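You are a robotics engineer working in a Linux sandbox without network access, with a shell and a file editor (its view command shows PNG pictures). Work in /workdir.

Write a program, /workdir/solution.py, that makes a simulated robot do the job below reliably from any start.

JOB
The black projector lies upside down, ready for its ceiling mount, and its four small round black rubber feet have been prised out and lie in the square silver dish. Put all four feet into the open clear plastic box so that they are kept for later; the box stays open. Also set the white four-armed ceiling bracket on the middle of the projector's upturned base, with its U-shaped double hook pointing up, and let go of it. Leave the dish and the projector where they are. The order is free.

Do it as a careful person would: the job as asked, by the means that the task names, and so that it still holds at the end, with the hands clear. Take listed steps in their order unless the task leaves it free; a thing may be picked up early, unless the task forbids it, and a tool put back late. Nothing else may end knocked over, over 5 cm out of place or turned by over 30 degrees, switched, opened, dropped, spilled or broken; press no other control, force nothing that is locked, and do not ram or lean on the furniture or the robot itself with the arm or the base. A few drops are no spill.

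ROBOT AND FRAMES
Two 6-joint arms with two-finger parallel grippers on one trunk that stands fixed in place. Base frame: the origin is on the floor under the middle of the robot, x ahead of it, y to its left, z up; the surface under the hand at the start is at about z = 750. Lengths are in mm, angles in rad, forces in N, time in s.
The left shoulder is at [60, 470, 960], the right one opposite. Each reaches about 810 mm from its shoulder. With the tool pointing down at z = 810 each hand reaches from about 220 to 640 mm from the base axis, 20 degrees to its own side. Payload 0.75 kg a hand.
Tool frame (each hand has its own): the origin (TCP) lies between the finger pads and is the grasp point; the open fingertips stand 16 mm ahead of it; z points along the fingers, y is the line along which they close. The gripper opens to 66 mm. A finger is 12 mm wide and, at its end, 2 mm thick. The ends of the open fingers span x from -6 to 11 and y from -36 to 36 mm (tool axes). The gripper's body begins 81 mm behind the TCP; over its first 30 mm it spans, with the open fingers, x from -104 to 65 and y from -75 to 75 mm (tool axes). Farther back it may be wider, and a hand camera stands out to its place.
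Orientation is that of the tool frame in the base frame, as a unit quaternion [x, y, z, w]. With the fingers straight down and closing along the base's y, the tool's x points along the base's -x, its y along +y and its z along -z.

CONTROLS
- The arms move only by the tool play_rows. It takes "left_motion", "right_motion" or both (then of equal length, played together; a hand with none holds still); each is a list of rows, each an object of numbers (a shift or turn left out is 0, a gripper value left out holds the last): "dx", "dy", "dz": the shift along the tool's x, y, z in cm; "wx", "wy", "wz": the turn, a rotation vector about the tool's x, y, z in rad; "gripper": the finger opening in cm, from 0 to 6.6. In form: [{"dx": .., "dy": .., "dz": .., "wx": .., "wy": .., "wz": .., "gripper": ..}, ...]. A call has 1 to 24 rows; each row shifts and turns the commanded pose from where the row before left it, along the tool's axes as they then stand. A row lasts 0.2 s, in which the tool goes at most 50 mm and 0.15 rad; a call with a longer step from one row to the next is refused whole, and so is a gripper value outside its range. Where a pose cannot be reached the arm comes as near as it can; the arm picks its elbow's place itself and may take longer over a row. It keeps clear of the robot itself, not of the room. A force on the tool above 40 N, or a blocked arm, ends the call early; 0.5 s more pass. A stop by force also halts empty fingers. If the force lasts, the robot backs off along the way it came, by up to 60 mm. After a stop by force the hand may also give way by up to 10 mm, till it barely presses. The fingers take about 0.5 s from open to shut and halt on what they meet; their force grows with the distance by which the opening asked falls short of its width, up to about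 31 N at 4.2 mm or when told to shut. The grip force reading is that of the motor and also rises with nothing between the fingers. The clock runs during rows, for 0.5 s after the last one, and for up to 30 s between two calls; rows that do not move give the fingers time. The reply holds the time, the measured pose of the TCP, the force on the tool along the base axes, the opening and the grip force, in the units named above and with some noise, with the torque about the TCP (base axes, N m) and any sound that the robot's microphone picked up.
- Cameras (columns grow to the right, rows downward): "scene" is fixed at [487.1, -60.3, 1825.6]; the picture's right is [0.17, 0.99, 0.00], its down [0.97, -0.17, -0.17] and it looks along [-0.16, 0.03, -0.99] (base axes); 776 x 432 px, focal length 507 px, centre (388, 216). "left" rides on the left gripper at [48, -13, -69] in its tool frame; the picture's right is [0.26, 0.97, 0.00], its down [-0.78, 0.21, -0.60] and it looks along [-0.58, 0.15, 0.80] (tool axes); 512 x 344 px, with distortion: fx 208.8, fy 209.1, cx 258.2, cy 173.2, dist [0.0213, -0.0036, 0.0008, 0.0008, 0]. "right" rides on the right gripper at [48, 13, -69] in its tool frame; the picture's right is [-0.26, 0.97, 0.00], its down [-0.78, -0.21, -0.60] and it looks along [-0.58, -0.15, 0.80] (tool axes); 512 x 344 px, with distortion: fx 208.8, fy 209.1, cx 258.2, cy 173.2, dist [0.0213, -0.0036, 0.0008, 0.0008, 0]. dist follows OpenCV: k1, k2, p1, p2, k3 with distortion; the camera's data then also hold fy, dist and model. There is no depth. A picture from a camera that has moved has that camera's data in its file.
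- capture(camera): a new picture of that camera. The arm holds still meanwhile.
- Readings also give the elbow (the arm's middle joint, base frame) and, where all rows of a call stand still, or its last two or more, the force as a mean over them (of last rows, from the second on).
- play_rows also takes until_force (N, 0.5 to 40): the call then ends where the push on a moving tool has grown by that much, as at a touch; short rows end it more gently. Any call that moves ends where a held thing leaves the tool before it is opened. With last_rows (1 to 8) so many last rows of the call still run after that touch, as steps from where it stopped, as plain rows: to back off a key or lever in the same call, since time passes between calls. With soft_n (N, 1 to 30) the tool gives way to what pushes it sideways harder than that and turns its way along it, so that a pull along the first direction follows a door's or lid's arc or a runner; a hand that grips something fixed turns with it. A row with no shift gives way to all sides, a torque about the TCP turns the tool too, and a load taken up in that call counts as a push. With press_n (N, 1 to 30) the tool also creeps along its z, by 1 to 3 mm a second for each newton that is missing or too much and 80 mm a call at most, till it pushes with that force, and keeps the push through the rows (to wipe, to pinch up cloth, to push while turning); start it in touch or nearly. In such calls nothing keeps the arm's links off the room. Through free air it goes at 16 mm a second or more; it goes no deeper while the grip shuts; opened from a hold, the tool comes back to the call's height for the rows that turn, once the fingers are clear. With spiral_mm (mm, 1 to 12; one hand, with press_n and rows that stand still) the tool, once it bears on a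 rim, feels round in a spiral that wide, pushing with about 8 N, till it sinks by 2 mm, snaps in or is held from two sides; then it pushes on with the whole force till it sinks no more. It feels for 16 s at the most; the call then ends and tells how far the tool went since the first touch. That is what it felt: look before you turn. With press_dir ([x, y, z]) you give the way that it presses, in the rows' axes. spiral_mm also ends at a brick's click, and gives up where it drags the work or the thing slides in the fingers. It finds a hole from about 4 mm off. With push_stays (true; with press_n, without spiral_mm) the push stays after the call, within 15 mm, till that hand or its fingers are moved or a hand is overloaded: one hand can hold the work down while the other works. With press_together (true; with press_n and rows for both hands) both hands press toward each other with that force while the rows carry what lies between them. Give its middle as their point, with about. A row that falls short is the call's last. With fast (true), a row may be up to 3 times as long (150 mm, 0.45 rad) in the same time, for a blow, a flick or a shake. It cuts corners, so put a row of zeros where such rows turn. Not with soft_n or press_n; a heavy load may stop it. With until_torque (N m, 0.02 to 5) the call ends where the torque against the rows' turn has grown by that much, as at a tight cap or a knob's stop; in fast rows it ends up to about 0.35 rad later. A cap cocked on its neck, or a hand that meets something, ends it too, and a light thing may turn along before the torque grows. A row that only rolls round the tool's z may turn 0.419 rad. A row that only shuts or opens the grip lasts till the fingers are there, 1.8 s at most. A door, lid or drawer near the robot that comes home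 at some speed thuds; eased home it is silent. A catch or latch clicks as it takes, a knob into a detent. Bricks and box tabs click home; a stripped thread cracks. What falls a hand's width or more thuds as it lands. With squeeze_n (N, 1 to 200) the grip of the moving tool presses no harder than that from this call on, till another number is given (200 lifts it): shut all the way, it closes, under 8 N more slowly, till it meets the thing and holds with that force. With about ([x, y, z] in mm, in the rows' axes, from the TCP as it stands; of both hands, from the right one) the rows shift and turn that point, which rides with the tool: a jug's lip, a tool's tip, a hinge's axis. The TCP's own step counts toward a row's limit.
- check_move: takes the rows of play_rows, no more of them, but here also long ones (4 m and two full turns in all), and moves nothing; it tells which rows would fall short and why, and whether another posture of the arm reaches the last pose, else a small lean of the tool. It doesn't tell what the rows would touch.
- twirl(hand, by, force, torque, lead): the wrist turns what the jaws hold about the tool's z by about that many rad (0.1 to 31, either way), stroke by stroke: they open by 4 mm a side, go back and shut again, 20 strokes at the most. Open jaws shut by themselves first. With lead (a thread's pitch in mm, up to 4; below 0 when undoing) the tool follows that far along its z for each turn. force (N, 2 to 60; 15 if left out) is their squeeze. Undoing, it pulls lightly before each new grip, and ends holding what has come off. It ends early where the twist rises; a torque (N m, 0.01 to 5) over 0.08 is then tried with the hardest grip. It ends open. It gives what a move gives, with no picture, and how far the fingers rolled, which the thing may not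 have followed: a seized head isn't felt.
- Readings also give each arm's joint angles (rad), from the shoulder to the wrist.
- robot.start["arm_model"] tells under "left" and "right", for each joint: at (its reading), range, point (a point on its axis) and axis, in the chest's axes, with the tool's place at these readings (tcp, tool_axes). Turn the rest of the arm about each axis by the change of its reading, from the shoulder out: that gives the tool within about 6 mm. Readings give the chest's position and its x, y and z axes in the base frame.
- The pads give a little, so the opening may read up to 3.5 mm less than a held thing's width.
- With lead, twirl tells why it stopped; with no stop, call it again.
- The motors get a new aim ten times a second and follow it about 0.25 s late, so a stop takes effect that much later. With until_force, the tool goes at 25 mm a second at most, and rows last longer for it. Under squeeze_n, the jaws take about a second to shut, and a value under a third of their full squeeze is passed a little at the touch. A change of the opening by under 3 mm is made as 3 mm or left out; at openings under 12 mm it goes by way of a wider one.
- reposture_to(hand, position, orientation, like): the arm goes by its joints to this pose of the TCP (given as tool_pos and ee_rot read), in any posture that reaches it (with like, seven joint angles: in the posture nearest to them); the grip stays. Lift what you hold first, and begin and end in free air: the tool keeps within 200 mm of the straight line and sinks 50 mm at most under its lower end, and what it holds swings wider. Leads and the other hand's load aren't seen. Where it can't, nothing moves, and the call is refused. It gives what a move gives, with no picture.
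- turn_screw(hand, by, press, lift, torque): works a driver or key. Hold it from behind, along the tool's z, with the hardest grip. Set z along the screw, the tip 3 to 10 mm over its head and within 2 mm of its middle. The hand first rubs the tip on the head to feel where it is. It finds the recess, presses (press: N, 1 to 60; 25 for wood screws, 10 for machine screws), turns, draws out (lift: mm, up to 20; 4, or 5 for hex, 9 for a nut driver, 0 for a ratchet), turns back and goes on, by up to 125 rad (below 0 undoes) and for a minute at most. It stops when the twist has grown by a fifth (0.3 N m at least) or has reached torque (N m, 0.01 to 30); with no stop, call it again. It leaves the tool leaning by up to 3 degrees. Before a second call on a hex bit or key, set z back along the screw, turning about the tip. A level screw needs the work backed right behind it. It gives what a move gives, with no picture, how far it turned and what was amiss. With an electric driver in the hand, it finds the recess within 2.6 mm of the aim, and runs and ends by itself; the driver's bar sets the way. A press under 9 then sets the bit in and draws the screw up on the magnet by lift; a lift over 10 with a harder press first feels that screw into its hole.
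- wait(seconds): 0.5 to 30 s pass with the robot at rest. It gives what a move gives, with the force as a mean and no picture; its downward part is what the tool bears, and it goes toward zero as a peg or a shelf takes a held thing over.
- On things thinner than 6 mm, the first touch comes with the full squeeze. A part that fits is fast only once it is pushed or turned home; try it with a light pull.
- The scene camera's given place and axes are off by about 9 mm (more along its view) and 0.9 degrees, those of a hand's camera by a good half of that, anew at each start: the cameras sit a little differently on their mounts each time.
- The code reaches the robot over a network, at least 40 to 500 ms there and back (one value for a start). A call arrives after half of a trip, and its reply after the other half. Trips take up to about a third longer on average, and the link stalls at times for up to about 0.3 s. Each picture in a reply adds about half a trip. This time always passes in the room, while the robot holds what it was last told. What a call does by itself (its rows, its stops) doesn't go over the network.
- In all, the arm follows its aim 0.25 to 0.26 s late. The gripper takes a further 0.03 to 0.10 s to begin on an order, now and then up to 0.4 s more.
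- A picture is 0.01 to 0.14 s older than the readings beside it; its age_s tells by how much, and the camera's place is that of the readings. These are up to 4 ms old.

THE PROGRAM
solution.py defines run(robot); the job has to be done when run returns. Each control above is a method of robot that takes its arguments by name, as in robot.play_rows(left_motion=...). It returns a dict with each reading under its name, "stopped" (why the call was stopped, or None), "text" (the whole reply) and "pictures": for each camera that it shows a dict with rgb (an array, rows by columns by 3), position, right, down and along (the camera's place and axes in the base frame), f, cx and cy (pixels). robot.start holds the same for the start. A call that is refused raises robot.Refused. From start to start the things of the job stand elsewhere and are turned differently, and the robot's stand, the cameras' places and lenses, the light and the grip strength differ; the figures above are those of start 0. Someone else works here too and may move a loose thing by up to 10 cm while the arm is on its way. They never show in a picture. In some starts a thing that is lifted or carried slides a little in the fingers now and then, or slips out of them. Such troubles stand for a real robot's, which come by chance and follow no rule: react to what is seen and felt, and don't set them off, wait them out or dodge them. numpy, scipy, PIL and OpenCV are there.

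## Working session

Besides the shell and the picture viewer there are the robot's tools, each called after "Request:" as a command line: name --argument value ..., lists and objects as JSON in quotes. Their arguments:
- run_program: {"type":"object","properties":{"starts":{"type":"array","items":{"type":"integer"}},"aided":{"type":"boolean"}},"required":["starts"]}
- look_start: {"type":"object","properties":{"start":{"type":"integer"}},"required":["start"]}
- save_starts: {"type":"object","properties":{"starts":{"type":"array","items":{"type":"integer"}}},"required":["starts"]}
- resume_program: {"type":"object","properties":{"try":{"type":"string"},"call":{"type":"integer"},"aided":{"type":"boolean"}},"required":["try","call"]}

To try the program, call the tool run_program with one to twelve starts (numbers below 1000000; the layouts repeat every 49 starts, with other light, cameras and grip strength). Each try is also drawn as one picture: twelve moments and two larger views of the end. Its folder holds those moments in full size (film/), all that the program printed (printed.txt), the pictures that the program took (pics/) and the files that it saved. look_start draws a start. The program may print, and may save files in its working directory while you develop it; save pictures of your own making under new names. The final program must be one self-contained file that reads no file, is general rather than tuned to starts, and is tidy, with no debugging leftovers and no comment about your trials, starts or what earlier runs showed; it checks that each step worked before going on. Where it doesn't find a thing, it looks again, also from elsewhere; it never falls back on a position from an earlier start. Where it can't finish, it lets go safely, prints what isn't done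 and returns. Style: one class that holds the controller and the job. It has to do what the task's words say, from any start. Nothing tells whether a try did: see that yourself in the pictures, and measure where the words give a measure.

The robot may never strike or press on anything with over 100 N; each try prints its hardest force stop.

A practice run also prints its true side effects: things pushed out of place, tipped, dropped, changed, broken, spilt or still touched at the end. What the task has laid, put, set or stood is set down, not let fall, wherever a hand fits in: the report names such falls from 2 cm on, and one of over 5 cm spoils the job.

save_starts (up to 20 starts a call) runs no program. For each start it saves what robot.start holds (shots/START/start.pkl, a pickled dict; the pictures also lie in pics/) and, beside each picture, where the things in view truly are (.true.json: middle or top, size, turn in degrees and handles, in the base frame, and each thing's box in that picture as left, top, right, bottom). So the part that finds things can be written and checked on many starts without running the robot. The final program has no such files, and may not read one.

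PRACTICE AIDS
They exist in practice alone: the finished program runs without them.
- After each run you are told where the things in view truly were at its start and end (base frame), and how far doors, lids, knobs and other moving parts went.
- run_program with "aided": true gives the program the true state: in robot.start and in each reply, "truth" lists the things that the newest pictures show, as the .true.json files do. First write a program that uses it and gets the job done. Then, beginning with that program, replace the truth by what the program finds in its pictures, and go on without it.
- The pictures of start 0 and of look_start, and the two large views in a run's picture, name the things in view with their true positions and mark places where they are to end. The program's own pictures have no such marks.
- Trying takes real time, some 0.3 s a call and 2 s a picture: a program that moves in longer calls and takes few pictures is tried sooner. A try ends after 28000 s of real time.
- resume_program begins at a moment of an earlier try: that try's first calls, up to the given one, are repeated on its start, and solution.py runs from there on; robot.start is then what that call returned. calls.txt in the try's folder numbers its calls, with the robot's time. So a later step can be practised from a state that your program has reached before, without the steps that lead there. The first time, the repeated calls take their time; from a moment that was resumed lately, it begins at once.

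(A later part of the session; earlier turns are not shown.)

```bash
        if self.settle(arm, raised(grasp, 9), 1.2) and self.touch_down(arm, grasp, 6):
            self.grip(arm, 0)
        return self.lift(arm, 30) and self.holds_foot(arm)

    def holds_foot(self, arm):
        return 1.5 < self.opening(arm) < 13

    def box_yaw(self, arm):
        """The hand's yaw at which its fingers open along the box."""
        heading = self.heading(arm, self.things["box"][:3, 3])
        return heading + wrap(yaw_of(self.things["box"]) + 90 - heading, 180)

    def put_foot(self, arm):
        """Sets the held foot down on the floor of the box."""
        for _ in range(4):
            if not self.inspect(arm, "box", (-10, 0, 50), self.box_yaw(arm)) or not self.holds_foot(arm):
                return False
            spot = apply(self.things["box"], (*BOX_SPOTS[self.feet_in_box % FEET], FLOORS["box"]))
            leans = np.arange(0, 13.0)
            poses = self.hand_pose(spot, self.box_yaw(arm), leans, self.heading(arm, spot))
            goal = self.best_pose(arm, poses, leans / 4, NARROW, ("bracket", "projector"))
            if goal is None:
                return False
            if np.linalg.norm((goal - self.tool(arm))[:2, 3]) > 45:
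                continue
            if (self.settle(arm, raised(goal, 72), 3.0) and self.move(arm, raised(goal, 12), speed=15.0, free=False)
                    and self.miss(arm, raised(goal, 12)) < 8 and self.touch_down(arm, goal, 10)):
                held = self.holds_foot(arm)
                self.grip(arm, NARROW - 4)
                self.move(arm, raised(goal, 85), speed=20.0)
                return held
            self.move(arm, raised(goal, 85), speed=20.0)
        return False

    def count_feet(self, arm):
        """Counts the feet in the box, from more sides if some seem to be missing."""
        counts = []
        for turn in (0, 50, -50):
            view = self.inspect(arm, "box", (0, 0, 70), self.box_yaw(arm) + turn, WIDE)
            if view:
                counts.append(sum(self.in_box(foot) for foot in self.feet_in(view, self.things["box"][:3, 3], 90)))
                self.feet_in_box = max(counts)
                if self.feet_in_box >= FEET:
                    break

    def next_foot(self):
        """A foot that is not yet in the box and can be gripped: from the dish, or else from the table round about."""
        dish, box = (self.things[name][:3, 3] for name in ("dish", "box"))
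        arm = self.nearest_arm(dish, box)

        def loose(view, centre, reach):
            feet = [foot for foot in (self.feet_in(view, centre, reach) if view else []) if not self.in_box(foot)]
            feet = [foot for foot in feet if self.foot_grasp(self.nearest_arm(foot, box), foot, []) is not None]
            return sorted(feet, key=lambda foot: np.linalg.norm(foot - centre))

        if self.feet_in_box < FEET:
            for foot in loose(self.inspect(arm, "dish", (-10, 0, 100), opening=WIDE), self.things["dish"][:3, 3], 60):
                return foot
        self.count_feet(arm)
        if self.feet_in_box >= FEET:
            return None
        self.survey()
        middle = (dish + box) / 2
        round_about = apply(level(middle, np.arange(0, 360, 60)), [(170, 0, 0)])[:, 0]
        for place in [*loose(self.scene, middle, 350)[:5], dish, middle, box, *round_about]:
            view = self.look_at(arm, place, (-20, 0, 130), self.heading(arm, place) - 30, WIDE)
            for foot in loose(view, place, 130):
                return foot
        return None

    def stow_feet(self):
        for _ in range(3 * FEET):
            foot = self.next_foot()
            if foot is None:
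                return
            arm = self.nearest_arm(foot, self.things["box"][:3, 3])
            if self.pick_foot(arm, foot):
                taken_at = raised(self.tool(arm), -30)
                if self.put_foot(arm):
                    self.feet_in_box += 1
                elif self.holds_foot(arm):
                    self.travel(arm, raised(taken_at, 15))
                    self.touch_down(arm, taken_at, 10)
                    self.grip(arm, NARROW)

    # ------------------------------------------------------------------ the bracket

    def resting_places(self):
        """Poses on the table at which the bracket can be set down between the arms, and the risk of each."""
        step, half, centre = 4.0, 125, np.array([450, 0, TABLE])
        ground = self.ground(centre, half, step)
        redness, seen = self.overhead(self.scene, self.scene.redness, ground)
        wood = np.median(redness[seen & (redness > 0.25)])
        free = np.uint8(seen & (redness > 0.55 * wood) & (redness < 1.45 * wood))
        edges = self.models["bracket"].edges[:, :3]
        for point, radius in [((0, 0, 26), 80), ((0, 0, 70), 40)] + [(edge, 16) for edge in edges]:
            x, y, _ = (self.cast(self.scene, apply(self.things["bracket"], point), TABLE) - centre) / step + half
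            cv2.circle(free, (round(y), round(x)), int(radius / step), 1, -1)
        free[self.outside("dish", BLOCKS["dish"][0], ground) < 14] = 1
        room = step * cv2.distanceTransform(cv2.medianBlur(free, 3), cv2.DIST_L2, 5)

        x, y, yaw = combinations(np.arange(240, 660, 12), np.arange(-240, 241, 12), np.arange(0, 180, 6))
        places = level(np.stack([x, y, 0 * x + TABLE], 1), yaw)
        risk = np.zeros(len(places))
        edges = np.vstack([edges, edges * [-1, -1, 1]])
        for part, over_dish in ((edges[edges[:, 2] < 10][::3], np.inf), (edges[edges[:, 2] > 10][::5], 1.0)):
            points = apply(places, part)
            near = np.minimum(self.sample(room, (points - centre)[..., 1::-1] / step + half),
                              self.gap(points, ("box", "projector")) - 4)
            near_dish = self.outside("dish", BLOCKS["dish"][0], points)
            risk = risk + 2 * self.shortfall((near.min(1) - 6) / 20)
            risk = risk + np.minimum(self.shortfall((near_dish.min(1) - 5) / 15), over_dish)
            places, risk = places[np.isfinite(risk)], risk[np.isfinite(risk)]
        return places, risk

    def plan_carry(self):
        """The first leg of the cheapest way to the projector, which may pass the bracket on by way of the table.

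        Gives the arm, the hand's pose in the bracket's frame and the bracket's pose at the leg's end, or None.
        """
        askew = np.array([0, -4, 4, -8, 8])
        rests, risk = self.resting_places()
        places = np.vstack([[self.things["bracket"]], self.things["projector"] @ level(SEAT, askew), rests])
        risk = np.r_[np.inf, np.abs(askew) / 4, risk]
        leans = np.arange(0, 56, 5)
        ways = [(arm, self.hand_pose(HOOK_GRIP, HOOK_YAW + np.array([0, 180]), lean, grip=TIP - [0, 0, 10]))
                for arm in self.arms for lean in leans]
        cost = np.empty((len(ways), 2, len(places)))
        for (arm, holds), both in zip(ways, cost):
            for hold, row in zip(holds, both):
                poses = places @ hold
                row[:] = self.strain(arm, poses)
                able = np.isfinite(row)
                row[able] += 2 * self.crowding(poses[able], WIDE, ("box", "projector"))
        effort, either = np.tile(2 + (leans / 45) ** 4 + leans / 100, len(self.arms)), cost.min(1)
        remaining = np.where(np.arange(len(places)) <= len(askew), 0, np.inf)
        for _ in range(3):
            ending = either + risk + remaining
            onward = effort + ending.min(1)
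            remaining = np.minimum(remaining, (either + onward[:, None]).min(0))
        way = (either[:, 0] + onward).argmin()
        if not np.isfinite(either[way, 0] + onward[way]):
            return None
        (arm, holds), end = ways[way], ending[way].argmin()
        taken, left = (holds[cost[way, :, place].argmin()] for place in (0, end))
        return arm, taken, places[end] @ left @ np.linalg.inv(taken)

    def holds_bracket(self, arm):
        return 30 < self.opening(arm) < 46

    def take_bracket(self, arm, hold):
        """Grips the bracket across both plates of its hook, if it is still where the plan had it."""
        planned = self.things["bracket"]
        if not self.inspect(arm, "bracket", (-60, 0, 150), yaw_of(planned @ hold @ DOWN), WIDE):
            return False
        grasp = self.things["bracket"] @ hold
        if (np.linalg.norm(change(planned, self.things["bracket"]) * [1, 1, 1, 0, 0, 200]) > 40
                or self.best_pose(arm, grasp[None], 0, WIDE, ("box", "projector")) is None):
            return False
        if not (self.travel(arm, raised(grasp, 50)) and self.settle(arm, raised(grasp, 50), 3.0)):
            return False
        fit = self.match(self.look(), "bracket", self.things["bracket"], 120, 45)
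        if fit.matched > 0.3 and np.linalg.norm(change(self.things["bracket"], fit.pose)[:2]) > 12:
            return False
        if self.move(arm, grasp, speed=15.0, free=False) and self.miss(arm, grasp) < 8 and self.settle(arm, grasp, 2.0):
            self.grip(arm, 0)
            if self.holds_bracket(arm):
                return True
        self.let_go(arm)
        return False

    def let_go(self, arm):
        self.grip(arm, WIDE)
        self.lift(arm, 60)

    def carry_bracket(self, arm, goal):
        """Carries the held bracket over what stands between, lines it up under the scene camera and sets it down."""
        start = self.tool(arm)
        hold = np.linalg.inv(self.things["bracket"]) @ start
        swept = apply(self.path(arm, start, goal @ hold) @ np.linalg.inv(hold), self.models["bracket"].edges[::3, :3])
        height = self.tallest_near(swept, 25, ("box", "projector")) + 25
        up, over = raised(start, height - self.things["bracket"][2, 3]), raised(goal @ hold, height - goal[2, 3])
        going = (self.move(arm, raised(start, 15), speed=10.0) and self.move(arm, up, speed=20.0)
                 and self.settle(arm, up, 4.0) and self.move(arm, over, speed=20.0) and self.settle(arm, over, 4.0)
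                 and self.settle(arm, raised(goal @ hold, 20), 2.5))
        self.things["bracket"] = self.tool(arm) @ np.linalg.inv(hold)
        if going and self.holds_bracket(arm):
            fit = self.match(self.look(), "bracket", self.things["bracket"], 30, 15)
            if fit.matched > 0.25:
                seen = level((*fit.pose[:2, 3], self.things["bracket"][2, 3]), yaw_of(fit.pose))
                hold = np.linalg.inv(seen) @ self.tool(arm)
            if self.settle(arm, raised(goal @ hold, 10), 2.0):
                self.touch_down(arm, goal @ hold, 15)
        there = self.tool(arm) @ np.linalg.inv(hold)
        self.things["bracket"] = level((*there[:2, 3], goal[2, 3]), yaw_of(there))
        slot = self.errors.size + 3 * list(BLOCKS).index("bracket") + np.arange(3)
        self.doubt[slot, slot] += [1e4, 1e4, 1]
        self.let_go(arm)

    def bracket_seated(self):
        off = change(self.things["projector"] @ frame(SEAT), self.things["bracket"])
        return np.linalg.norm(off[:3]) < 9 and abs(wrap(np.degrees(off[5]), 180)) < 11

    def mount_bracket(self):
        """Moves the bracket leg by leg till the scene camera shows it seated; tells whether it does."""
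        for _ in range(10):
            if "bracket" not in self.survey():
                continue
            if self.bracket_seated():
                return True
            plan = self.plan_carry()
            if plan is None:
                return False
            arm, hold, goal = plan
            if self.take_bracket(arm, hold):
                self.carry_bracket(arm, goal)
        return False

    # ------------------------------------------------------------------ the job

    def run(self):
        self.survey()
        self.stow_feet()
        seated = self.mount_bracket()
        if self.feet_in_box < FEET:
            self.stow_feet()
        for arm in self.arms:
            self.park(arm)
        if self.feet_in_box < FEET:
            print(f"Not done: only {self.feet_in_box} of {FEET} rubber feet were seen in the box.")
        if not seated:
            print("Not done: the bracket is not on the middle of the projector.")


def run(robot):
    ProjectorJob(robot).run()
E
cat > dev/suffix.py <<'E'


# ---------------------------------------------------------------- development recorder
import pickle as _pk, time as _time, traceback as _tb
class _Rec:
    def __init__(s, r): s.r=r; s.start=r.start; s.Refused=r.Refused; s.log=[('start',{},s._pack(r.start))]
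    def _pack(s,o):
        o=dict(o); o['pictures']={c:dict(p,rgb=cv2.imencode('.png',np.asarray(p['rgb'],np.uint8))[1]) for c,p in (o.get('pictures') or {}).items()}; return o
    def __getattr__(s,n):
        def f(**k):
            o=getattr(s.r,n)(**k); s.log.append((n,k,s._pack(o))); return o
        return f
def _fmt(v):
    if isinstance(v,np.ndarray) and v.shape==(4,4):
        d=v@DOWN if v[2,2]<0 else v
        return '<%.1f %.1f %.1f y%.1f t%.1f>'%(*v[:3,3],yaw_of(d),np.degrees(np.arccos(min(1,d[2,2]))))
    if isinstance(v,np.ndarray): return str(np.round(v,1).tolist()) if v.size<8 else 'arr%s'%(v.shape,)
    if isinstance(v,SimpleNamespace):
        return v.name[0].upper() if hasattr(v,'name') else 'fit(%s %.2f/%.2f)'%(_fmt(v.pose),v.matched,v.seen) if hasattr(v,'matched') else 'view'+'RLS'[v.index]
    if isinstance(v,(list,tuple)): return '('+', '.join(map(_fmt,v))+')'
    if isinstance(v,float): return '%.1f'%v
    return str(v)
def _trace(job,rec,out):
    depth=[0]
    def wrapm(n):
        f=getattr(job,n)
        def g(*a,**k):
            i=len(out); out.append('%s unfinished'%n); depth[0]+=1; c=len(rec.log)
            try: r=f(*a,**k)
            finally: depth[0]-=1
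            x=''
            if n=='move':
                e=job.tool(a[0]); x=' err %s rot %.1f lag %s g %.1f'%(_fmt(apply(e,TIP)-apply(a[-1],TIP)),np.degrees(np.linalg.norm(change(e,a[-1])[3:])),np.round(a[0].lag*1000).astype(int).tolist(),job.opening(a[0])); a=(a[0],a[-1]); k={}
                if not r: x+=' STOP %s %s'%(job.reading['stopped'],[q for q in job.reading if 'reach' in q])
            if n=='learn': x=' now %s errs %s'%(_fmt(job.things[a[1]]),_fmt(job.errors[a[0].index]*(57.3 if a[0].arm else np.array([1,1,1,57.3,57.3,57.3])))); a=a[:2]
            out[i]='%3d %s%s%s -> %s%s'%(c,' '*depth[0],n,_fmt(a+tuple(k.values())),_fmt(r),x); return r
        setattr(job,n,g)
    for n in 'move settle touch_down grip match learn survey inspect feet_in pick_foot put_foot count_feet next_foot plan_carry take_bracket carry_bracket bracket_seated set_down resync'.split():
        if hasattr(job,n): wrapm(n)
def run(robot):
    rec=_Rec(robot); job=ProjectorJob(rec); out=[]; _trace(job,rec,out); t=_time.process_time()
    try: _hook(job); job.run()
    except Exception: out.append(_tb.format_exc()); print(out[-1][-600:])
    finally:
        open('trace.txt','w').write('\n'.join(out)+'\n'); _pk.dump(rec.log,open('rec.pkl','wb'))
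        print('calls',len(rec.log),'cpu',round(_time.process_time()-t),'feet',job.feet_in_box)
def _hook(job): pass
E
cat > dev/build.sh <<'E'
#!/bin/sh
# dev build: src.py + recorder (+ optional hook file)
cd /workdir && cat src.py dev/suffix.py $1 > solution.py && python3 -c "import ast;ast.parse(open('solution.py').read())"
E
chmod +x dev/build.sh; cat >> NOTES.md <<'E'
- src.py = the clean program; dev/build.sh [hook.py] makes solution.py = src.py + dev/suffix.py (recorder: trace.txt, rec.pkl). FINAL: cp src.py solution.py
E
cat > dev/t_plan.py <<'E'
import sys,time; sys.path.insert(0,'/workdir/dev'); sys.path.insert(0,'/workdir')
import geo,pickle
from solution import *
from solution import _fmt
class Fake:
    def __init__(s,st): s.start=st; s.next=st
    def capture(s,camera): return s.next
N={'dish':'screw dish','box':'food box','bracket':'ceiling bracket','projector':'projector'}
for s in (1,3,9,10,25,27):
    st,T=geo.start(s); L=pickle.load(open(f'/workdir/runs/007_start{s}/log.pkl','rb')); R=Fake(st); J=ProjectorJob(R); R.next=L[0][2]
    e=[]
    for tag,h,r,l in L[1:]:
        a=J.arms[h=='left']; J.reading=l; P=J.forward(a,J.joints(a)); e.append(np.r_[P[:3,3]-l[h+'_tool_pos'],1000*np.abs(J.inverse(a,P)-J.joints(a)).max()])
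    for a in J.arms: a.parked=True
    t=time.time(); print(s,np.abs(e).max(0),J.survey(),[_fmt(v) for v in J.things.values()],round(time.time()-t,1))
    t=time.time(); print('  ',_fmt(J.plan_carry()),round(time.time()-t,1),_fmt(J.feet_in(J.scene,J.things['dish'][:3,3],350)))
    for tag,h,r,l in [L[1]]+L[5:]:
        if tag not in('dish','box','br','fing'): continue
        a=J.arms[h=='left']; J.reading=l; R.next=r; v=J.look(a); n={'br':'bracket'}.get(tag,tag)
        if tag=='fing': continue
        f=J.match(v,n,J.things[n],40,10); ok=J.observe(v,n)
        if s in(1,9): print('    ',h[0],tag,ok,round(a.mount_share,2),'%.2f/%.2f'%(f.matched,f.seen),_fmt(J.things[n][:2,3]-T[N[n]][0]['centre'][:2]),_fmt(J.things['projector'][:2,3]-T['projector'][0]['centre'][:2]),_fmt([x[:2]-J.things['dish'][:2,3] for x in J.feet_in(v,J.things[n][:3,3],130)]))
E
dev/build.sh; export OMP_NUM_THREADS=1; python3 dev/t_plan.py
```

```text
Traceback (most recent call last):
  File "/workdir/dev/t_plan.py", line 15, in <module>
    t=time.time(); print(s,np.abs(e).max(0),J.survey(),[_fmt(v) for v in J.things.values()],round(time.time()-t,1))
                                            ~~~~~~~~^^
  File "/workdir/solution.py", line 562, in survey
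    return [name for name in ("projector", "dish", "box", "bracket") if self.observe(self.scene, name)]
                                                                        ~~~~~~~~~~~~^^^^^^^^^^^^^^^^^^
  File "/workdir/solution.py", line 548, in observe
    fit = self.match(view, name, guess, reach, 10 if reach < 50 else 180)
  File "/workdir/solution.py", line 511, in match
    return self.fit_edges(view, image, points, np.cross([0, 0, 1], normals), pose, spread, 0.4 if view.arm else 0.2)
           ~~~~~~~~~~~~~~^^^^^^^^^^^^^^^^^^^^^^^^^^^^^^^^^^^^^^^^^^^^^^^^^^^^^^^^^^^^^^^^^^^^^^^^^^^^^^^^^^^^^^^^^^^
  File "/workdir/solution.py", line 390, in fit_edges
    shift += np.linalg.solve(weighted @ slope.T + stiffness, weighted @ miss - stiffness * shift)
ValueError: non-broadcastable output operand with shape (6,) doesn't match the broadcast shape (6,6)
```

```bash
cd /workdir && sed -i 's/weighted @ miss - stiffness \* shift/weighted @ miss - stiffness @ shift/' src.py && dev/build.sh; export OMP_NUM_THREADS=1; /usr/bin/time -f %MkB python3 dev/t_plan.py 2>&1 || python3 dev/t_plan.py
```

```text
bash: line 81: /usr/bin/time: No such file or directory
1 [0.76 0.73 0.52 0.  ] ['projector', 'dish', 'box', 'bracket'] ['<417.1 303.1 750.0 y-9.6 t0.0>', '<328.1 -49.7 750.0 y-0.7 t0.0>', '<321.3 -290.4 750.0 y-42.7 t0.0>', '<560.9 -153.5 750.0 y-46.6 t0.0>'] 2.2
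   (R, <-1.3 3.0 59.0 y113.8 t10.0>, <336.0 -24.0 750.0 y-90.0 t0.0>) 2.0 ([309.6, -68.3, 754.0], [309.8, -31.6, 754.0], [345.9, -68.5, 754.0], [346.5, -31.7, 754.0], [642.5, -183.6, 750.0], [226.1, -327.6, 750.0])
     r box True 0.87 0.48/0.49 [0.1, -0.9] [5.9, 11.5] ()
     r box True 0.87 0.35/0.37 [-0.7, 0.9] [5.4, 12.8] ()
     r dish True 0.87 0.96/0.96 [0.5, 1.2] [5.1, 10.8] ([-19.1, -19.3], [-18.3, 17.7], [17.6, -19.1], [17.9, 17.4])
     r dish True 0.93 1.00/1.00 [0.3, 1.7] [5.0, 10.8] ([-19.0, -17.8], [-18.2, 18.2], [17.4, -18.5], [18.0, 17.7])
     r dish True 0.93 0.98/0.98 [-0.2, -0.3] [4.1, 10.0] ([-18.2, -18.9], [-18.0, 17.7], [17.7, -19.8], [18.2, 17.0])
     r br True 0.93 0.56/0.63 [0.0, -0.1] [3.1, 10.8] ()
     r br True 0.93 0.72/0.80 [-0.1, -0.5] [2.8, 11.0] ()
     r br True 0.93 0.57/0.76 [1.7, 0.1] [3.2, 11.0] ([342.8, -44.1])
     r br True 0.93 0.42/0.65 [2.8, 0.9] [3.2, 11.0] ([302.8, 6.6], [310.7, 34.7])
     r br True 0.93 0.60/0.72 [1.6, -0.0] [3.3, 11.1] ()
     l dish True 0.93 1.00/1.00 [-1.5, 2.7] [0.8, 12.9] ([-17.7, -18.2], [-17.7, 18.4], [18.2, -18.1], [18.3, 18.3])
     l dish True 0.93 1.00/1.00 [-0.4, 2.3] [2.3, 12.0] ([-18.6, -18.5], [-18.1, 17.8], [17.9, -18.5], [18.1, 17.9])
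     l br True 0.93 0.92/1.00 [3.4, -1.2] [4.7, 11.2] ()
     l br True 0.93 0.84/0.97 [2.2, -1.3] [5.1, 11.0] ()
     l br True 0.93 0.74/1.00 [3.0, -1.3] [5.3, 10.9] ()
3 [0.66 0.72 0.75 0.  ] ['projector', 'dish', 'box', 'bracket'] ['<414.6 356.4 750.0 y-55.3 t0.0>', '<352.3 -4.9 750.0 y1.5 t0.0>', '<382.0 -154.5 750.0 y-8.9 t0.0>', '<584.7 -102.6 750.0 y-45.3 t0.0>'] 2.1
   (R, <0.3 -0.6 59.7 y113.8 t40.0>, <504.0 24.0 750.0 y-108.0 t0.0>) 1.2 ([314.6, 220.0, 750.0], [334.4, -22.9, 754.0], [333.9, 13.2, 754.0], [370.5, -22.5, 754.0], [370.1, 13.6, 754.0], [297.4, 233.6, 750.0])
9 [0.56 0.56 0.83 0.  ] ['projector', 'dish', 'box', 'bracket'] ['<407.3 295.1 750.0 y-81.1 t0.0>', '<276.5 -52.1 750.0 y-0.9 t0.0>', '<253.9 -312.5 750.0 y68.1 t0.0>', '<507.7 -154.0 750.0 y-46.2 t0.0>'] 2.3
   (R, <-1.8 4.1 58.3 y113.8 t0.0>, <468.0 -72.0 750.0 y174.0 t0.0>) 2.0 ([258.0, -71.0, 754.0], [258.7, -34.2, 754.0], [294.8, -71.1, 754.0], [295.0, -34.6, 754.0])
     r box True 0.91 0.49/0.49 [-1.4, 1.0] [-0.1, 5.3] ()
     r box True 0.91 0.52/0.53 [-3.1, 0.8] [-1.2, 5.4] ()
     r dish True 0.91 0.79/0.79 [-2.0, 1.5] [-0.1, 4.9] ([-18.5, -18.4], [-18.3, 18.0], [17.8, -18.5], [18.0, 17.9])
     r dish True 0.91 0.82/0.82 [-2.2, -0.1] [-0.4, 3.8] ([-18.7, -18.3], [-18.3, 18.0], [17.5, -18.4], [17.8, 17.8])
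     r dish True 0.91 0.85/0.85 [-2.0, 0.1] [0.1, 3.6] ([-18.4, -18.4], [-18.6, 18.3], [17.8, -18.5], [17.9, 18.2])
     r br True 0.91 0.55/0.63 [-1.7, -1.7] [-0.3, 3.5] ([300.2, -123.8])
     r br True 0.91 0.64/0.69 [-1.8, -1.3] [-0.2, 3.6] ()
     r br True 0.91 0.55/0.67 [-0.8, -1.3] [-0.0, 3.4] ([340.4, -49.3])
     r br True 0.91 0.53/0.81 [1.3, -0.8] [1.0, 4.2] ([290.9, -6.7], [295.7, 18.2], [304.2, -151.0])
     r br True 0.91 0.65/0.73 [0.1, -1.0] [1.3, 4.5] ()
     l dish True 0.93 0.83/0.83 [-3.6, 3.2] [-1.8, 6.4] ([-18.0, -17.7], [-18.2, 19.0], [17.9, -17.1], [17.5, 19.2])
     l dish True 0.93 0.88/0.89 [2.2, 1.7] [3.8, 4.2] ([-19.0, -19.2], [-17.5, 17.8], [17.4, -20.3], [18.6, 16.6])
     l br True 0.93 0.85/0.95 [1.4, 0.4] [1.4, 5.8] ([252.7, -193.5])
     l br True 0.93 0.74/0.92 [0.1, 1.4] [0.4, 6.4] ()
     l br True 0.93 0.75/1.00 [0.6, 1.4] [0.3, 6.4] ()
10 [0.48 0.71 0.81 0.  ] ['projector', 'dish', 'box', 'bracket'] ['<380.2 346.6 750.0 y-36.7 t0.0>', '<319.6 0.1 750.0 y0.1 t0.0>', '<336.2 -318.5 750.0 y52.0 t0.0>', '<550.7 -99.6 750.0 y-45.9 t0.0>'] 3.0
   (R, <-0.8 1.9 59.4 y113.8 t20.0>, <456.0 -24.0 750.0 y-120.0 t0.0>) 2.8 ([181.8, -242.3, 750.0], [301.5, -18.4, 754.0], [301.3, 17.7, 754.0], [337.6, -18.4, 754.0], [222.0, -344.5, 750.0], [221.2, -323.5, 750.0])
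25 [0.74 0.76 0.97 0.  ] ['projector', 'dish', 'box', 'bracket'] ['<363.0 455.1 750.0 y1.9 t0.0>', '<332.4 -65.0 750.0 y0.8 t0.0>', '<339.9 -222.6 750.0 y83.7 t0.0>', '<565.6 -163.7 750.0 y-45.6 t0.0>'] 3.0
   (R, <-0.0 0.0 59.7 y113.8 t35.0>, <468.0 72.0 750.0 y-54.0 t0.0>) 2.7 ([175.1, -53.4, 750.0], [204.3, 135.1, 750.0], [314.9, -83.3, 754.0], [315.2, -47.0, 754.0], [351.7, -83.0, 754.0], [351.5, -46.4, 754.0])
27 [0.62 0.9  0.75 0.  ] ['projector', 'dish', 'box', 'bracket'] ['<440.3 266.1 750.0 y-77.5 t0.0>', '<333.5 -15.6 750.0 y-0.3 t0.0>', '<357.2 -183.7 750.0 y66.8 t0.0>', '<565.4 -113.4 750.0 y-45.7 t0.0>'] 2.9
   None 1.4 ([176.6, 78.1, 750.0], [176.7, -142.4, 750.0], [315.3, -32.8, 754.0], [351.1, -32.4, 754.0], [271.6, 206.1, 750.0])
```

Request:
run_program --starts '[9,1]' --aided true

```text
start 9: the program ran to its end; ended at 884 s after 497 calls; force stops 13, the hardest at 40 N; side effects: food box was pushed out of place; bracket was dropped, not set down; picture: runs/008_start9/film.png
truly, at the start (base frame, mm): food box middle [258.0, -309.0, 780.0], turned -111.0 degrees; rubber foot middle [298.0, -32.0, 756.0], turned -90.0 degrees; rubber foot middle [298.0, -68.0, 756.0], turned -90.0 degrees; ceiling bracket middle [510.0, -150.0, 775.0], turned -90.0 degrees; projector middle [409.0, 294.0, 810.0], turned -81.0 degrees; screw dish middle [280.0, -50.0, 756.0], turned -90.0 degrees; lens cap middle [269.0, 189.0, 822.0], turned -81.0 degrees; focus ring middle [278.0, 190.0, 822.0], turned to 20.0 degrees (shut 0.0, open 120.0); tilt foot middle [317.0, 263.0, 857.0], turned -81.0 degrees; fourth arm pivot middle [513.0, -210.0, 774.0], turned to -0.0 degrees (shut -60.0, open 40.0); fourth bracket arm middle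 [526.0, -233.0, 767.0], slid to 0.0 (shut -48.0, open 22.0); bracket yoke middle [510.0, -149.0, 792.0], turned to 0.0 degrees (shut 0.0, open 360.0); first arm pivot middle [452.0, -147.0, 774.0], turned to 0.0 degrees (shut -60.0, open 40.0); first bracket arm middle [431.0, -135.0, 767.0], slid to 0.0 (shut -46.0, open 24.0); third bracket arm middle [579.0, -159.0, 767.0], slid to -0.0 (shut -34.0, open 36.0); second arm pivot middle [507.0, -89.0, 774.0], turned to 0.0 degrees (shut -60.0, open 40.0)
truly, at the end (base frame, mm): rubber foot middle [249.0, 44.0, 757.0], turned -84.0 degrees; food box middle [268.0, 50.0, 780.0], turned -14.0 degrees; rubber foot middle [315.0, 65.0, 756.0], turned 91.0 degrees; rubber foot middle [280.0, 50.0, 756.0], turned -120.0 degrees; rubber foot middle [283.0, 42.0, 759.0], turned -105.0 degrees; ceiling bracket middle [437.0, 3.0, 775.0], turned -149.0 degrees; projector middle [409.0, 294.0, 810.0], turned -81.0 degrees; screw dish middle [296.0, -43.0, 756.0], turned -100.0 degrees; fourth arm pivot middle [387.0, -31.0, 774.0], turned to -0.2 degrees (shut -60.0, open 40.0); fourth bracket arm middle [375.0, -51.0, 767.0], slid to -1.7 (shut -48.0, open 22.0); first arm pivot middle [410.0, 54.0, 774.0], turned to -37.9 degrees (shut -60.0, open 40.0); lens cap middle [269.0, 189.0, 822.0], turned -81.0 degrees; focus ring middle [278.0, 190.0, 822.0], turned to 20.0 degrees (shut 0.0, open 120.0); bracket yoke middle [437.0, 3.0, 792.0], turned to 2.2 degrees (shut 0.0, open 360.0); first bracket arm middle [420.0, 69.0, 767.0], slid to -5.7 (shut -46.0, open 24.0); third arm pivot middle [464.0, -48.0, 774.0], turned to -8.5 degrees (shut -60.0, open 40.0)
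truly, parts that move: focus ring turns from 0 (shut) to 120 (open) degrees: 20 at the start, 20 to 20 on the way, 20 at the end; fourth arm pivot turns from -60 (shut) to 40 (open) degrees: -0 at the start, -0.3 to 0.1 on the way, -0.2 at the end; fourth bracket arm slides from -48 (shut) to 22 (open) mm: 0 at the start, -1.7 to 0 on the way, -1.7 at the end; bracket yoke turns from 0 (shut) to 360 (open) degrees: 0 at the start, -0.4 to 2.2 on the way, 2.2 at the end; first arm pivot turns from -60 (shut) to 40 (open) degrees: 0 at the start, -37.9 to 0 on the way, -37.9 at the end; first bracket arm slides from -46 (shut) to 24 (open) mm: 0 at the start, -5.7 to 0 on the way, -5.7 at the end; third bracket arm slides from -34 (shut) to 36 (open) mm: -0 at the start, -0.8 to -0 on the way, -0.8 at the end; second arm pivot turns from -60 (shut) to 40 (open) degrees: 0 at the start, -0.2 to 11.9 on the way, 11.9 at the end
Not done: only 3 of 4 rubber feet were seen in the box.
Not done: the bracket is not on the middle of the projector.
calls 498 cpu 113 feet 3

start 1: the program ran to its end; ended at 253 s after 148 calls; force stops 1, the hardest at 40 N; side effects: none; picture: runs/008_start1/film.png
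truly, at the start (base frame, mm): rubber foot middle [312.0, -32.0, 756.0], turned -90.0 degrees; food box middle [325.0, -286.0, 780.0], turned 138.0 degrees; rubber foot middle [312.0, -68.0, 756.0], turned -90.0 degrees; rubber foot middle [348.0, -32.0, 756.0], turned -90.0 degrees; rubber foot middle [348.0, -68.0, 756.0], turned -90.0 degrees; ceiling bracket middle [560.0, -150.0, 775.0], turned -90.0 degrees; projector middle [414.0, 295.0, 810.0], turned -9.0 degrees; screw dish middle [330.0, -50.0, 756.0], turned -90.0 degrees; tilt foot middle [414.0, 198.0, 857.0], turned -9.0 degrees; first bracket arm middle [481.0, -135.0, 767.0], slid to 0.0 (shut -46.0, open 24.0); first arm pivot middle [502.0, -147.0, 774.0], turned to 0.0 degrees (shut -60.0, open 40.0); lens cap middle [469.0, 128.0, 822.0], turned -9.0 degrees; bracket yoke middle [560.0, -150.0, 792.0], turned to 0.0 degrees (shut 0.0, open 360.0); focus ring middle [470.0, 138.0, 822.0], turned to 20.0 degrees (shut 0.0, open 120.0); fourth arm pivot middle [563.0, -211.0, 774.0], turned to -0.0 degrees (shut -60.0, open 40.0); fourth bracket arm middle [576.0, -233.0, 767.0], slid to 0.0 (shut -48.0, open 22.0)
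truly, at the end (base frame, mm): food box middle [324.0, -285.0, 780.0], turned 138.0 degrees; ceiling bracket middle [282.0, 17.0, 780.0], turned -129.0 degrees; projector middle [414.0, 295.0, 810.0], turned -9.0 degrees; screw dish middle [319.0, -33.0, 756.0], turned -85.0 degrees; bracket yoke middle [280.0, 17.0, 797.0], turned to 0.3 degrees (shut 0.0, open 360.0); first arm pivot middle [239.0, 56.0, 774.0], turned to -12.3 degrees (shut -60.0, open 40.0); second arm pivot middle [317.0, 66.0, 783.0], turned to -0.0 degrees (shut -60.0, open 40.0); first bracket arm middle [236.0, 78.0, 767.0], slid to -1.9 (shut -46.0, open 24.0); second bracket arm middle [322.0, 91.0, 777.0], slid to -0.0 (shut -48.0, open 22.0); third arm pivot middle [325.0, -22.0, 784.0], turned to 1.0 degrees (shut -60.0, open 40.0); fourth arm pivot middle [246.0, -32.0, 775.0], turned to 0.2 degrees (shut -60.0, open 40.0); third bracket arm middle [330.0, -33.0, 778.0], slid to 0.0 (shut -34.0, open 36.0); fourth bracket arm middle [243.0, -57.0, 768.0], slid to -0.0 (shut -48.0, open 22.0); tilt foot middle [414.0, 198.0, 857.0], turned -9.0 degrees; lens cap middle [469.0, 128.0, 822.0], turned -9.0 degrees; focus ring middle [470.0, 138.0, 822.0], turned to 20.0 degrees (shut 0.0, open 120.0)
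truly, parts that move: first bracket arm slides from -46 (shut) to 24 (open) mm: 0 at the start, -1.9 to 0 on the way, -1.9 at the end; first arm pivot turns from -60 (shut) to 40 (open) degrees: 0 at the start, -12.3 to 0 on the way, -12.3 at the end; bracket yoke turns from 0 (shut) to 360 (open) degrees: 0 at the start, -1.3 to 0.3 on the way, 0.3 at the end; focus ring turns from 0 (shut) to 120 (open) degrees: 20 at the start, 20 to 20 on the way, 20 at the end; fourth arm pivot turns from -60 (shut) to 40 (open) degrees: -0 at the start, -0.3 to 0.2 on the way, 0.2 at the end; fourth bracket arm slides from -48 (shut) to 22 (open) mm: 0 at the start, 0 to 0 on the way, -0 at the end; second bracket arm slides from -48 (shut) to 22 (open) mm: -0 at the start, -0 to -0 on the way, -0 at the end; second arm pivot turns from -60 (shut) to 40 (open) degrees: 0 at the start, -0.1 to 0 on the way, -0 at the end
Not done: the bracket is not on the middle of the projector.
calls 149 cpu 29 feet 4
```

```bash
cd /workdir && cut -c1-210 runs/008_start1/trace.txt | sed -n '13,48p' | sed 's/ -> True//' ; echo ...; grep -n "plan_carry" runs/008_start1/trace.txt | head -1 | cut -d: -f1 | xargs -I{} sed -n '{},$p' runs/008_start1/trace.txt | cut -c1-250 | sed 's/ -> True//' | head -42
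```

```text
  4  inspect(R, dish, (-10, 0, 100), 66.0) -> viewR
  4   move(R, <322.8 -58.1 861.5 y57.4 t0.0>) err [-5.3, 1.3, -0.3] rot 1.4 lag [[1, -20, -13, 3, -8, -4], [4, 7, -2, 8, 8, 1]] g 66.0
  6   match(viewR, dish, <328.2 -49.7 750.0 y-0.6 t0.0>, 20, 10) -> fit(<329.7 -47.7 749.5 y-0.3 t0.6> 1.00/1.00)
  6   learn(viewR, dish) -> None now <327.8 -48.1 750.0 y-0.6 t0.0> errs [-0.2, -0.1, 0.0, 0.6, 0.3, -0.0]
  6  feet_in(viewR, [327.8, -48.1, 750.0], 60) -> ([309.2, -66.6, 754.0], [309.6, -30.5, 754.0], [345.5, -66.9, 754.0], [345.6, -31.0, 754.0])
  6 pick_foot(R, [345.6, -31.0, 754.0]) -> False
  6  move(R, <348.0 -27.3 792.3 y56.9 t0.0>) err [0.5, 1.1, -0.6] rot 0.2 lag [[0, -20, -13, 3, -11, -2], [4, 2, 6, 8, 8, 3]] g 22.4
  7  settle(R, <348.0 -27.3 792.3 y56.9 t0.0>, 3.0)
  8  match(viewR, dish, <327.8 -48.1 750.0 y-0.6 t0.0>, 20, 10) -> fit(<326.8 -48.3 750.0 y-0.7 t0.2> 0.46/0.46)
  8  learn(viewR, dish) -> None now <327.0 -48.8 750.0 y-0.5 t0.0> errs [-0.2, -0.1, 0.0, 0.7, 0.3, -0.3]
  8  feet_in(viewR, [345.6, -31.0, 754.0], 110) -> ([308.7, -30.6, 754.0], [344.8, -67.1, 754.0], [345.1, -30.8, 754.0], [366.8, -15.1, 754.0])
  8  settle(R, <347.5 -27.1 779.3 y56.9 t0.0>, 1.2) -> False
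  8   move(R, <347.5 -27.1 779.3 y56.9 t0.0>) err [0.6, 0.7, 4.9] rot 0.4 lag [[0, -20, -13, 2, -14, -5], [4, 12, 5, 8, 8, 0]] g 22.4
  9   move(R, <347.5 -27.1 779.3 y56.9 t0.0>) err [1.4, 1.9, -1.4] rot 0.2 lag [[1, -20, 1, 0, -16, -1], [5, 3, 10, 8, 8, 3]] g 22.4
 10   move(R, <347.5 -27.1 779.3 y56.9 t0.0>) err [-0.1, -1.1, -5.6] rot 0.2 lag [[1, -29, 1, 0, -7, -1], [6, 3, 7, 8, 8, 7]] g 22.4
 11   move(R, <347.5 -27.1 779.3 y56.9 t0.0>) err [-2.3, -2.0, -4.5] rot 0.8 lag [[-1, -37, -2, 4, -7, -8], [3, 3, 7, 13, 6, -3]] g 22.4
 12  move(R, <345.2 -28.9 804.8 y56.7 t0.7>) err [-1.6, -1.1, 0.4] rot 0.4 lag [[-1, -34, -6, 0, -7, -4], [3, 3, 7, 9, 3, 1]] g 22.4
 13 next_foot() -> [344.9, -31.8, 754.0]
 13  inspect(R, dish, (-10, 0, 100), 66.0) -> viewR
 13   move(R, <321.7 -57.2 861.5 y57.6 t0.0>) err [2.0, -1.2, 1.3] rot 0.2 lag [[-1, -30, -6, 1, -6, 1], [7, 3, 6, 9, 3, 6]] g 65.8
 15   match(viewR, dish, <327.0 -48.8 750.0 y-0.5 t0.0>, 20, 10) -> fit(<327.4 -48.7 749.9 y-0.4 t0.1> 0.99/0.99)
 15   learn(viewR, dish) -> None now <327.3 -48.8 750.0 y-0.4 t0.0> errs [-0.2, -0.1, 0.0, 0.7, 0.4, -0.4]
 15  feet_in(viewR, [327.3, -48.8, 750.0], 60) -> ([308.7, -67.3, 754.0], [308.9, -31.2, 754.0], [345.0, -67.5, 754.0], [344.9, -31.8, 754.0])
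 15 pick_foot(R, [344.9, -31.8, 754.0])
 15  move(R, <347.3 -28.1 792.3 y57.0 t0.0>) err [-0.6, -2.0, -0.2] rot 0.3 lag [[1, -30, -11, 0, -2, -3], [7, 8, -5, 9, 3, 2]] g 22.0
 16  settle(R, <347.3 -28.1 792.3 y57.0 t0.0>, 3.0)
 17  match(viewR, dish, <327.3 -48.8 750.0 y-0.4 t0.0>, 20, 10) -> fit(<326.9 -49.3 750.1 y-0.5 t0.2> 0.46/0.46)
 17  learn(viewR, dish) -> None now <326.8 -49.3 750.0 y-0.5 t0.0> errs [-0.2, -0.1, 0.0, 0.7, 0.4, -0.4]
 17  feet_in(viewR, [344.9, -31.8, 754.0], 110) -> ([308.6, -31.1, 754.0], [344.7, -67.7, 754.0], [344.8, -31.9, 754.0])
 17  settle(R, <347.2 -28.1 779.3 y57.0 t0.0>, 1.2)
 17   move(R, <347.2 -28.1 779.3 y57.0 t0.0>) err [-0.1, 0.9, 1.0] rot 0.2 lag [[1, -30, -9, 2, -2, -5], [6, 10, -4, 10, 3, 2]] g 22.0
 18  touch_down(R, <347.2 -28.1 770.3 y57.0 t0.0>, 6)
 18   move(R, <347.2 -28.1 770.3 y57.0 t0.0>) err [0.3, 1.5, 1.5] rot 0.2 lag [[1, -30, -9, 2, -2, -5], [6, 10, -4, 10, 3, 2]] g 22.0
 19   move(R, <347.2 -28.1 767.3 y57.0 t0.0>) err [1.2, 2.4, 4.0] rot 0.7 lag [[1, -30, -9, 2, -2, -5], [6, 10, -4, 10, 3, 2]] g 21.9
 20  grip(R, 0) -> 8.9
 21  move(R, <348.6 -25.6 801.3 y57.1 t0.8>) err [-0.1, -0.2, -1.5] rot 0.2 lag [[0, -34, -7, 5, -3, -6], [5, 10, -2, 13, 2, 0]] g 8.9
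...
 96 plan_carry() -> (R, <-1.1 2.4 59.2 y113.8 t15.0>, <324.0 -36.0 750.0 y-90.0 t0.0>)
 96 take_bracket(R, <-1.1 2.4 59.2 y113.8 t15.0>)
 96  inspect(R, bracket, (-60, 0, 150), 67.3, 66.0) -> viewR
 96   move(R, <538.8 -206.2 924.0 y67.3 t0.0>) err [0.1, 2.6, 0.4] rot 1.2 lag [[1, -23, 27, -3, -21, 0], [4, -8, 32, 2, -17, 16]] g 66.0
 98   match(viewR, bracket, <562.0 -150.8 750.0 y-46.5 t0.0>, 20, 10) -> fit(<558.4 -152.5 749.1 y-46.6 t0.9> 0.77/0.84)
 98   learn(viewR, bracket) -> None now <559.3 -150.7 750.0 y-46.6 t0.0> errs [-0.1, 0.1, -0.4, 0.4, 0.8, 0.2]
 98  move(R, <560.3 -148.2 859.2 y67.2 t15.0>) err [-1.8, 1.2, -1.9] rot 0.4 lag [[-3, -23, 13, -3, -10, -11], [0, -5, 19, 4, -5, 16]] g 66.0
 99  settle(R, <560.3 -148.2 859.2 y67.2 t15.0>, 3.0)
100  match(viewS, bracket, <559.3 -150.7 750.0 y-46.6 t0.0>, 120, 45) -> fit(<560.1 -150.0 750.7 y-46.5 t0.2> 0.65/1.00)
100  move(R, <560.3 -148.2 809.2 y67.2 t15.0>) err [-0.2, -0.8, 2.9] rot 0.4 lag [[-3, -23, 13, -3, -10, -11], [0, -5, 19, 4, -5, 16]] g 66.0
101  settle(R, <560.3 -148.2 809.2 y67.2 t15.0>, 2.0)
101  grip(R, 0) -> 37.6
102 carry_bracket(R, <324.0 -36.0 750.0 y-90.0 t0.0>) -> None
102  move(R, <560.1 -149.1 827.1 y66.9 t15.3>) err [-2.6, -4.4, -15.1] rot 1.1 lag [[0, -41, -1, -1, -10, -11], [3, -5, 19, 4, 8, 19]] g 37.6
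103  move(R, <560.1 -149.1 862.1 y66.9 t15.3>) err [-2.3, -1.7, -7.6] rot 1.2 lag [[0, -55, 0, -1, -10, -11], [4, -5, 19, 4, 0, 13]] g 37.6
104  settle(R, <560.1 -149.1 862.1 y66.9 t15.3>, 4.0)
104   move(R, <560.1 -149.1 862.1 y66.9 t15.3>) err [-1.4, -1.3, -3.8] rot 0.7 lag [[0, -61, 0, -2, -16, -5], [5, -5, 19, 4, 0, 13]] g 37.6
105  move(R, <325.7 -35.4 862.1 y23.5 t15.3>) err [-1.2, -0.7, 2.3] rot 0.6 lag [[-1, -49, 0, 4, -16, -5], [2, -5, 5, 9, 10, 1]] g 37.6
106  settle(R, <325.7 -35.4 862.1 y23.5 t15.3>, 4.0)
106  settle(R, <325.7 -35.4 832.1 y23.5 t15.3>, 2.5)
106   move(R, <325.7 -35.4 832.1 y23.5 t15.3>) err [-0.4, -0.2, -2.9] rot 0.4 lag [[-2, -49, 0, 5, -16, -10], [2, -11, 7, 9, 10, -6]] g 37.6
108  match(viewS, bracket, <323.4 -36.3 767.1 y-90.3 t0.2>, 30, 15) -> fit(<326.9 -34.6 768.5 y-88.1 t0.2> 0.62/1.00)
108  settle(R, <322.4 -36.9 822.1 y21.3 t15.1>, 2.0)
108   move(R, <322.4 -36.9 822.1 y21.3 t15.1>) err [0.1, 0.1, 4.2] rot 0.2 lag [[-2, -49, 0, 3, -24, -10], [2, -3, 9, 9, 8, 1]] g 37.6
109  touch_down(R, <322.4 -36.9 812.1 y21.3 t15.1>, 15)
109   move(R, <322.4 -36.9 812.1 y21.3 t15.1>) err [0.5, 0.2, -0.3] rot 0.4 lag [[-2, -49, 0, 3, -24, -10], [2, -3, 9, 9, 8, 1]] g 37.6
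110   move(R, <322.4 -36.9 809.1 y21.3 t15.1>) err [1.8, 0.2, 3.4] rot 0.6 lag [[-2, -49, 0, 3, -24, -10], [2, -3, 9, 9, 8, 1]] g 37.6
111   move(R, <322.4 -36.9 806.1 y21.3 t15.1>) err [3.1, 1.7, 5.3] rot 1.0 lag [[-2, -49, 0, 3, -24, -10], [2, -3, 9, 9, 8, 1]] g 37.6
112  grip(R, 66.0) -> 65.6
113  move(R, <325.7 -35.5 871.5 y21.3 t16.0>) err [2.0, 0.2, 7.5] rot 0.9 lag [[0, -33, -2, 3, -23, -14], [4, -3, 9, 14, 9, 1]] g 65.6
114 survey() -> (projector, box, bracket)
114  move(R, <264.2 -611.3 1066.2 y-20.0 t0.0>) err [-0.4, 0.3, 0.3] rot 1.8 lag [[23, -25, -2, -25, -17, 23], [26, -3, 3, 7, 15, 28]] g 65.6
116  match(viewS, projector, <416.7 304.3 750.0 y-9.7 t0.0>, 20, 10) -> fit(<416.3 303.8 750.2 y-9.7 t1.1> 0.90/1.00)
116  learn(viewS, projector) -> None now <416.2 303.9 750.0 y-9.7 t0.0> errs [0.8, -2.2, -2.1, -0.1, -0.5, 0.0]
116  match(viewS, dish, <321.6 -39.2 750.0 y-0.7 t0.0>, 20, 10) -> fit(<313.3 -61.6 750.3 y7.6 t0.1> 0.36/1.00)
116  match(viewS, dish, <321.6 -39.2 750.0 y-0.7 t0.0>, 140, 180) -> fit(<311.5 -5.2 750.3 y-10.3 t0.1> 0.36/1.00)
116  match(viewS, dish, <450.0 0.0 750.0 y0.0 t0.0>, 560, 180) -> fit(<299.4 -269.1 750.6 y-44.3 t0.0> 0.57/1.00)
116  match(viewS, box, <321.5 -285.2 750.0 y-42.7 t0.0>, 20, 10) -> fit(<320.9 -286.4 750.6 y-42.7 t0.1> 1.00/1.00)
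116  learn(viewS, box) -> None now <321.2 -285.8 750.0 y-42.7 t0.0> errs [0.8, -2.1, -2.0, -0.1, -0.5, 0.0]
116  match(viewS, bracket, <327.4 -33.6 750.0 y-89.8 t0.0>, 20, 10) -> fit(<325.7 -35.4 751.8 y-90.4 t0.1> 0.98/1.00)
116  learn(viewS, bracket) -> None now <326.0 -35.4 750.0 y-90.4 t0.0> errs [0.8, -1.9, -1.8, -0.1, -0.5, 0.0]
116 bracket_seated() -> False
```

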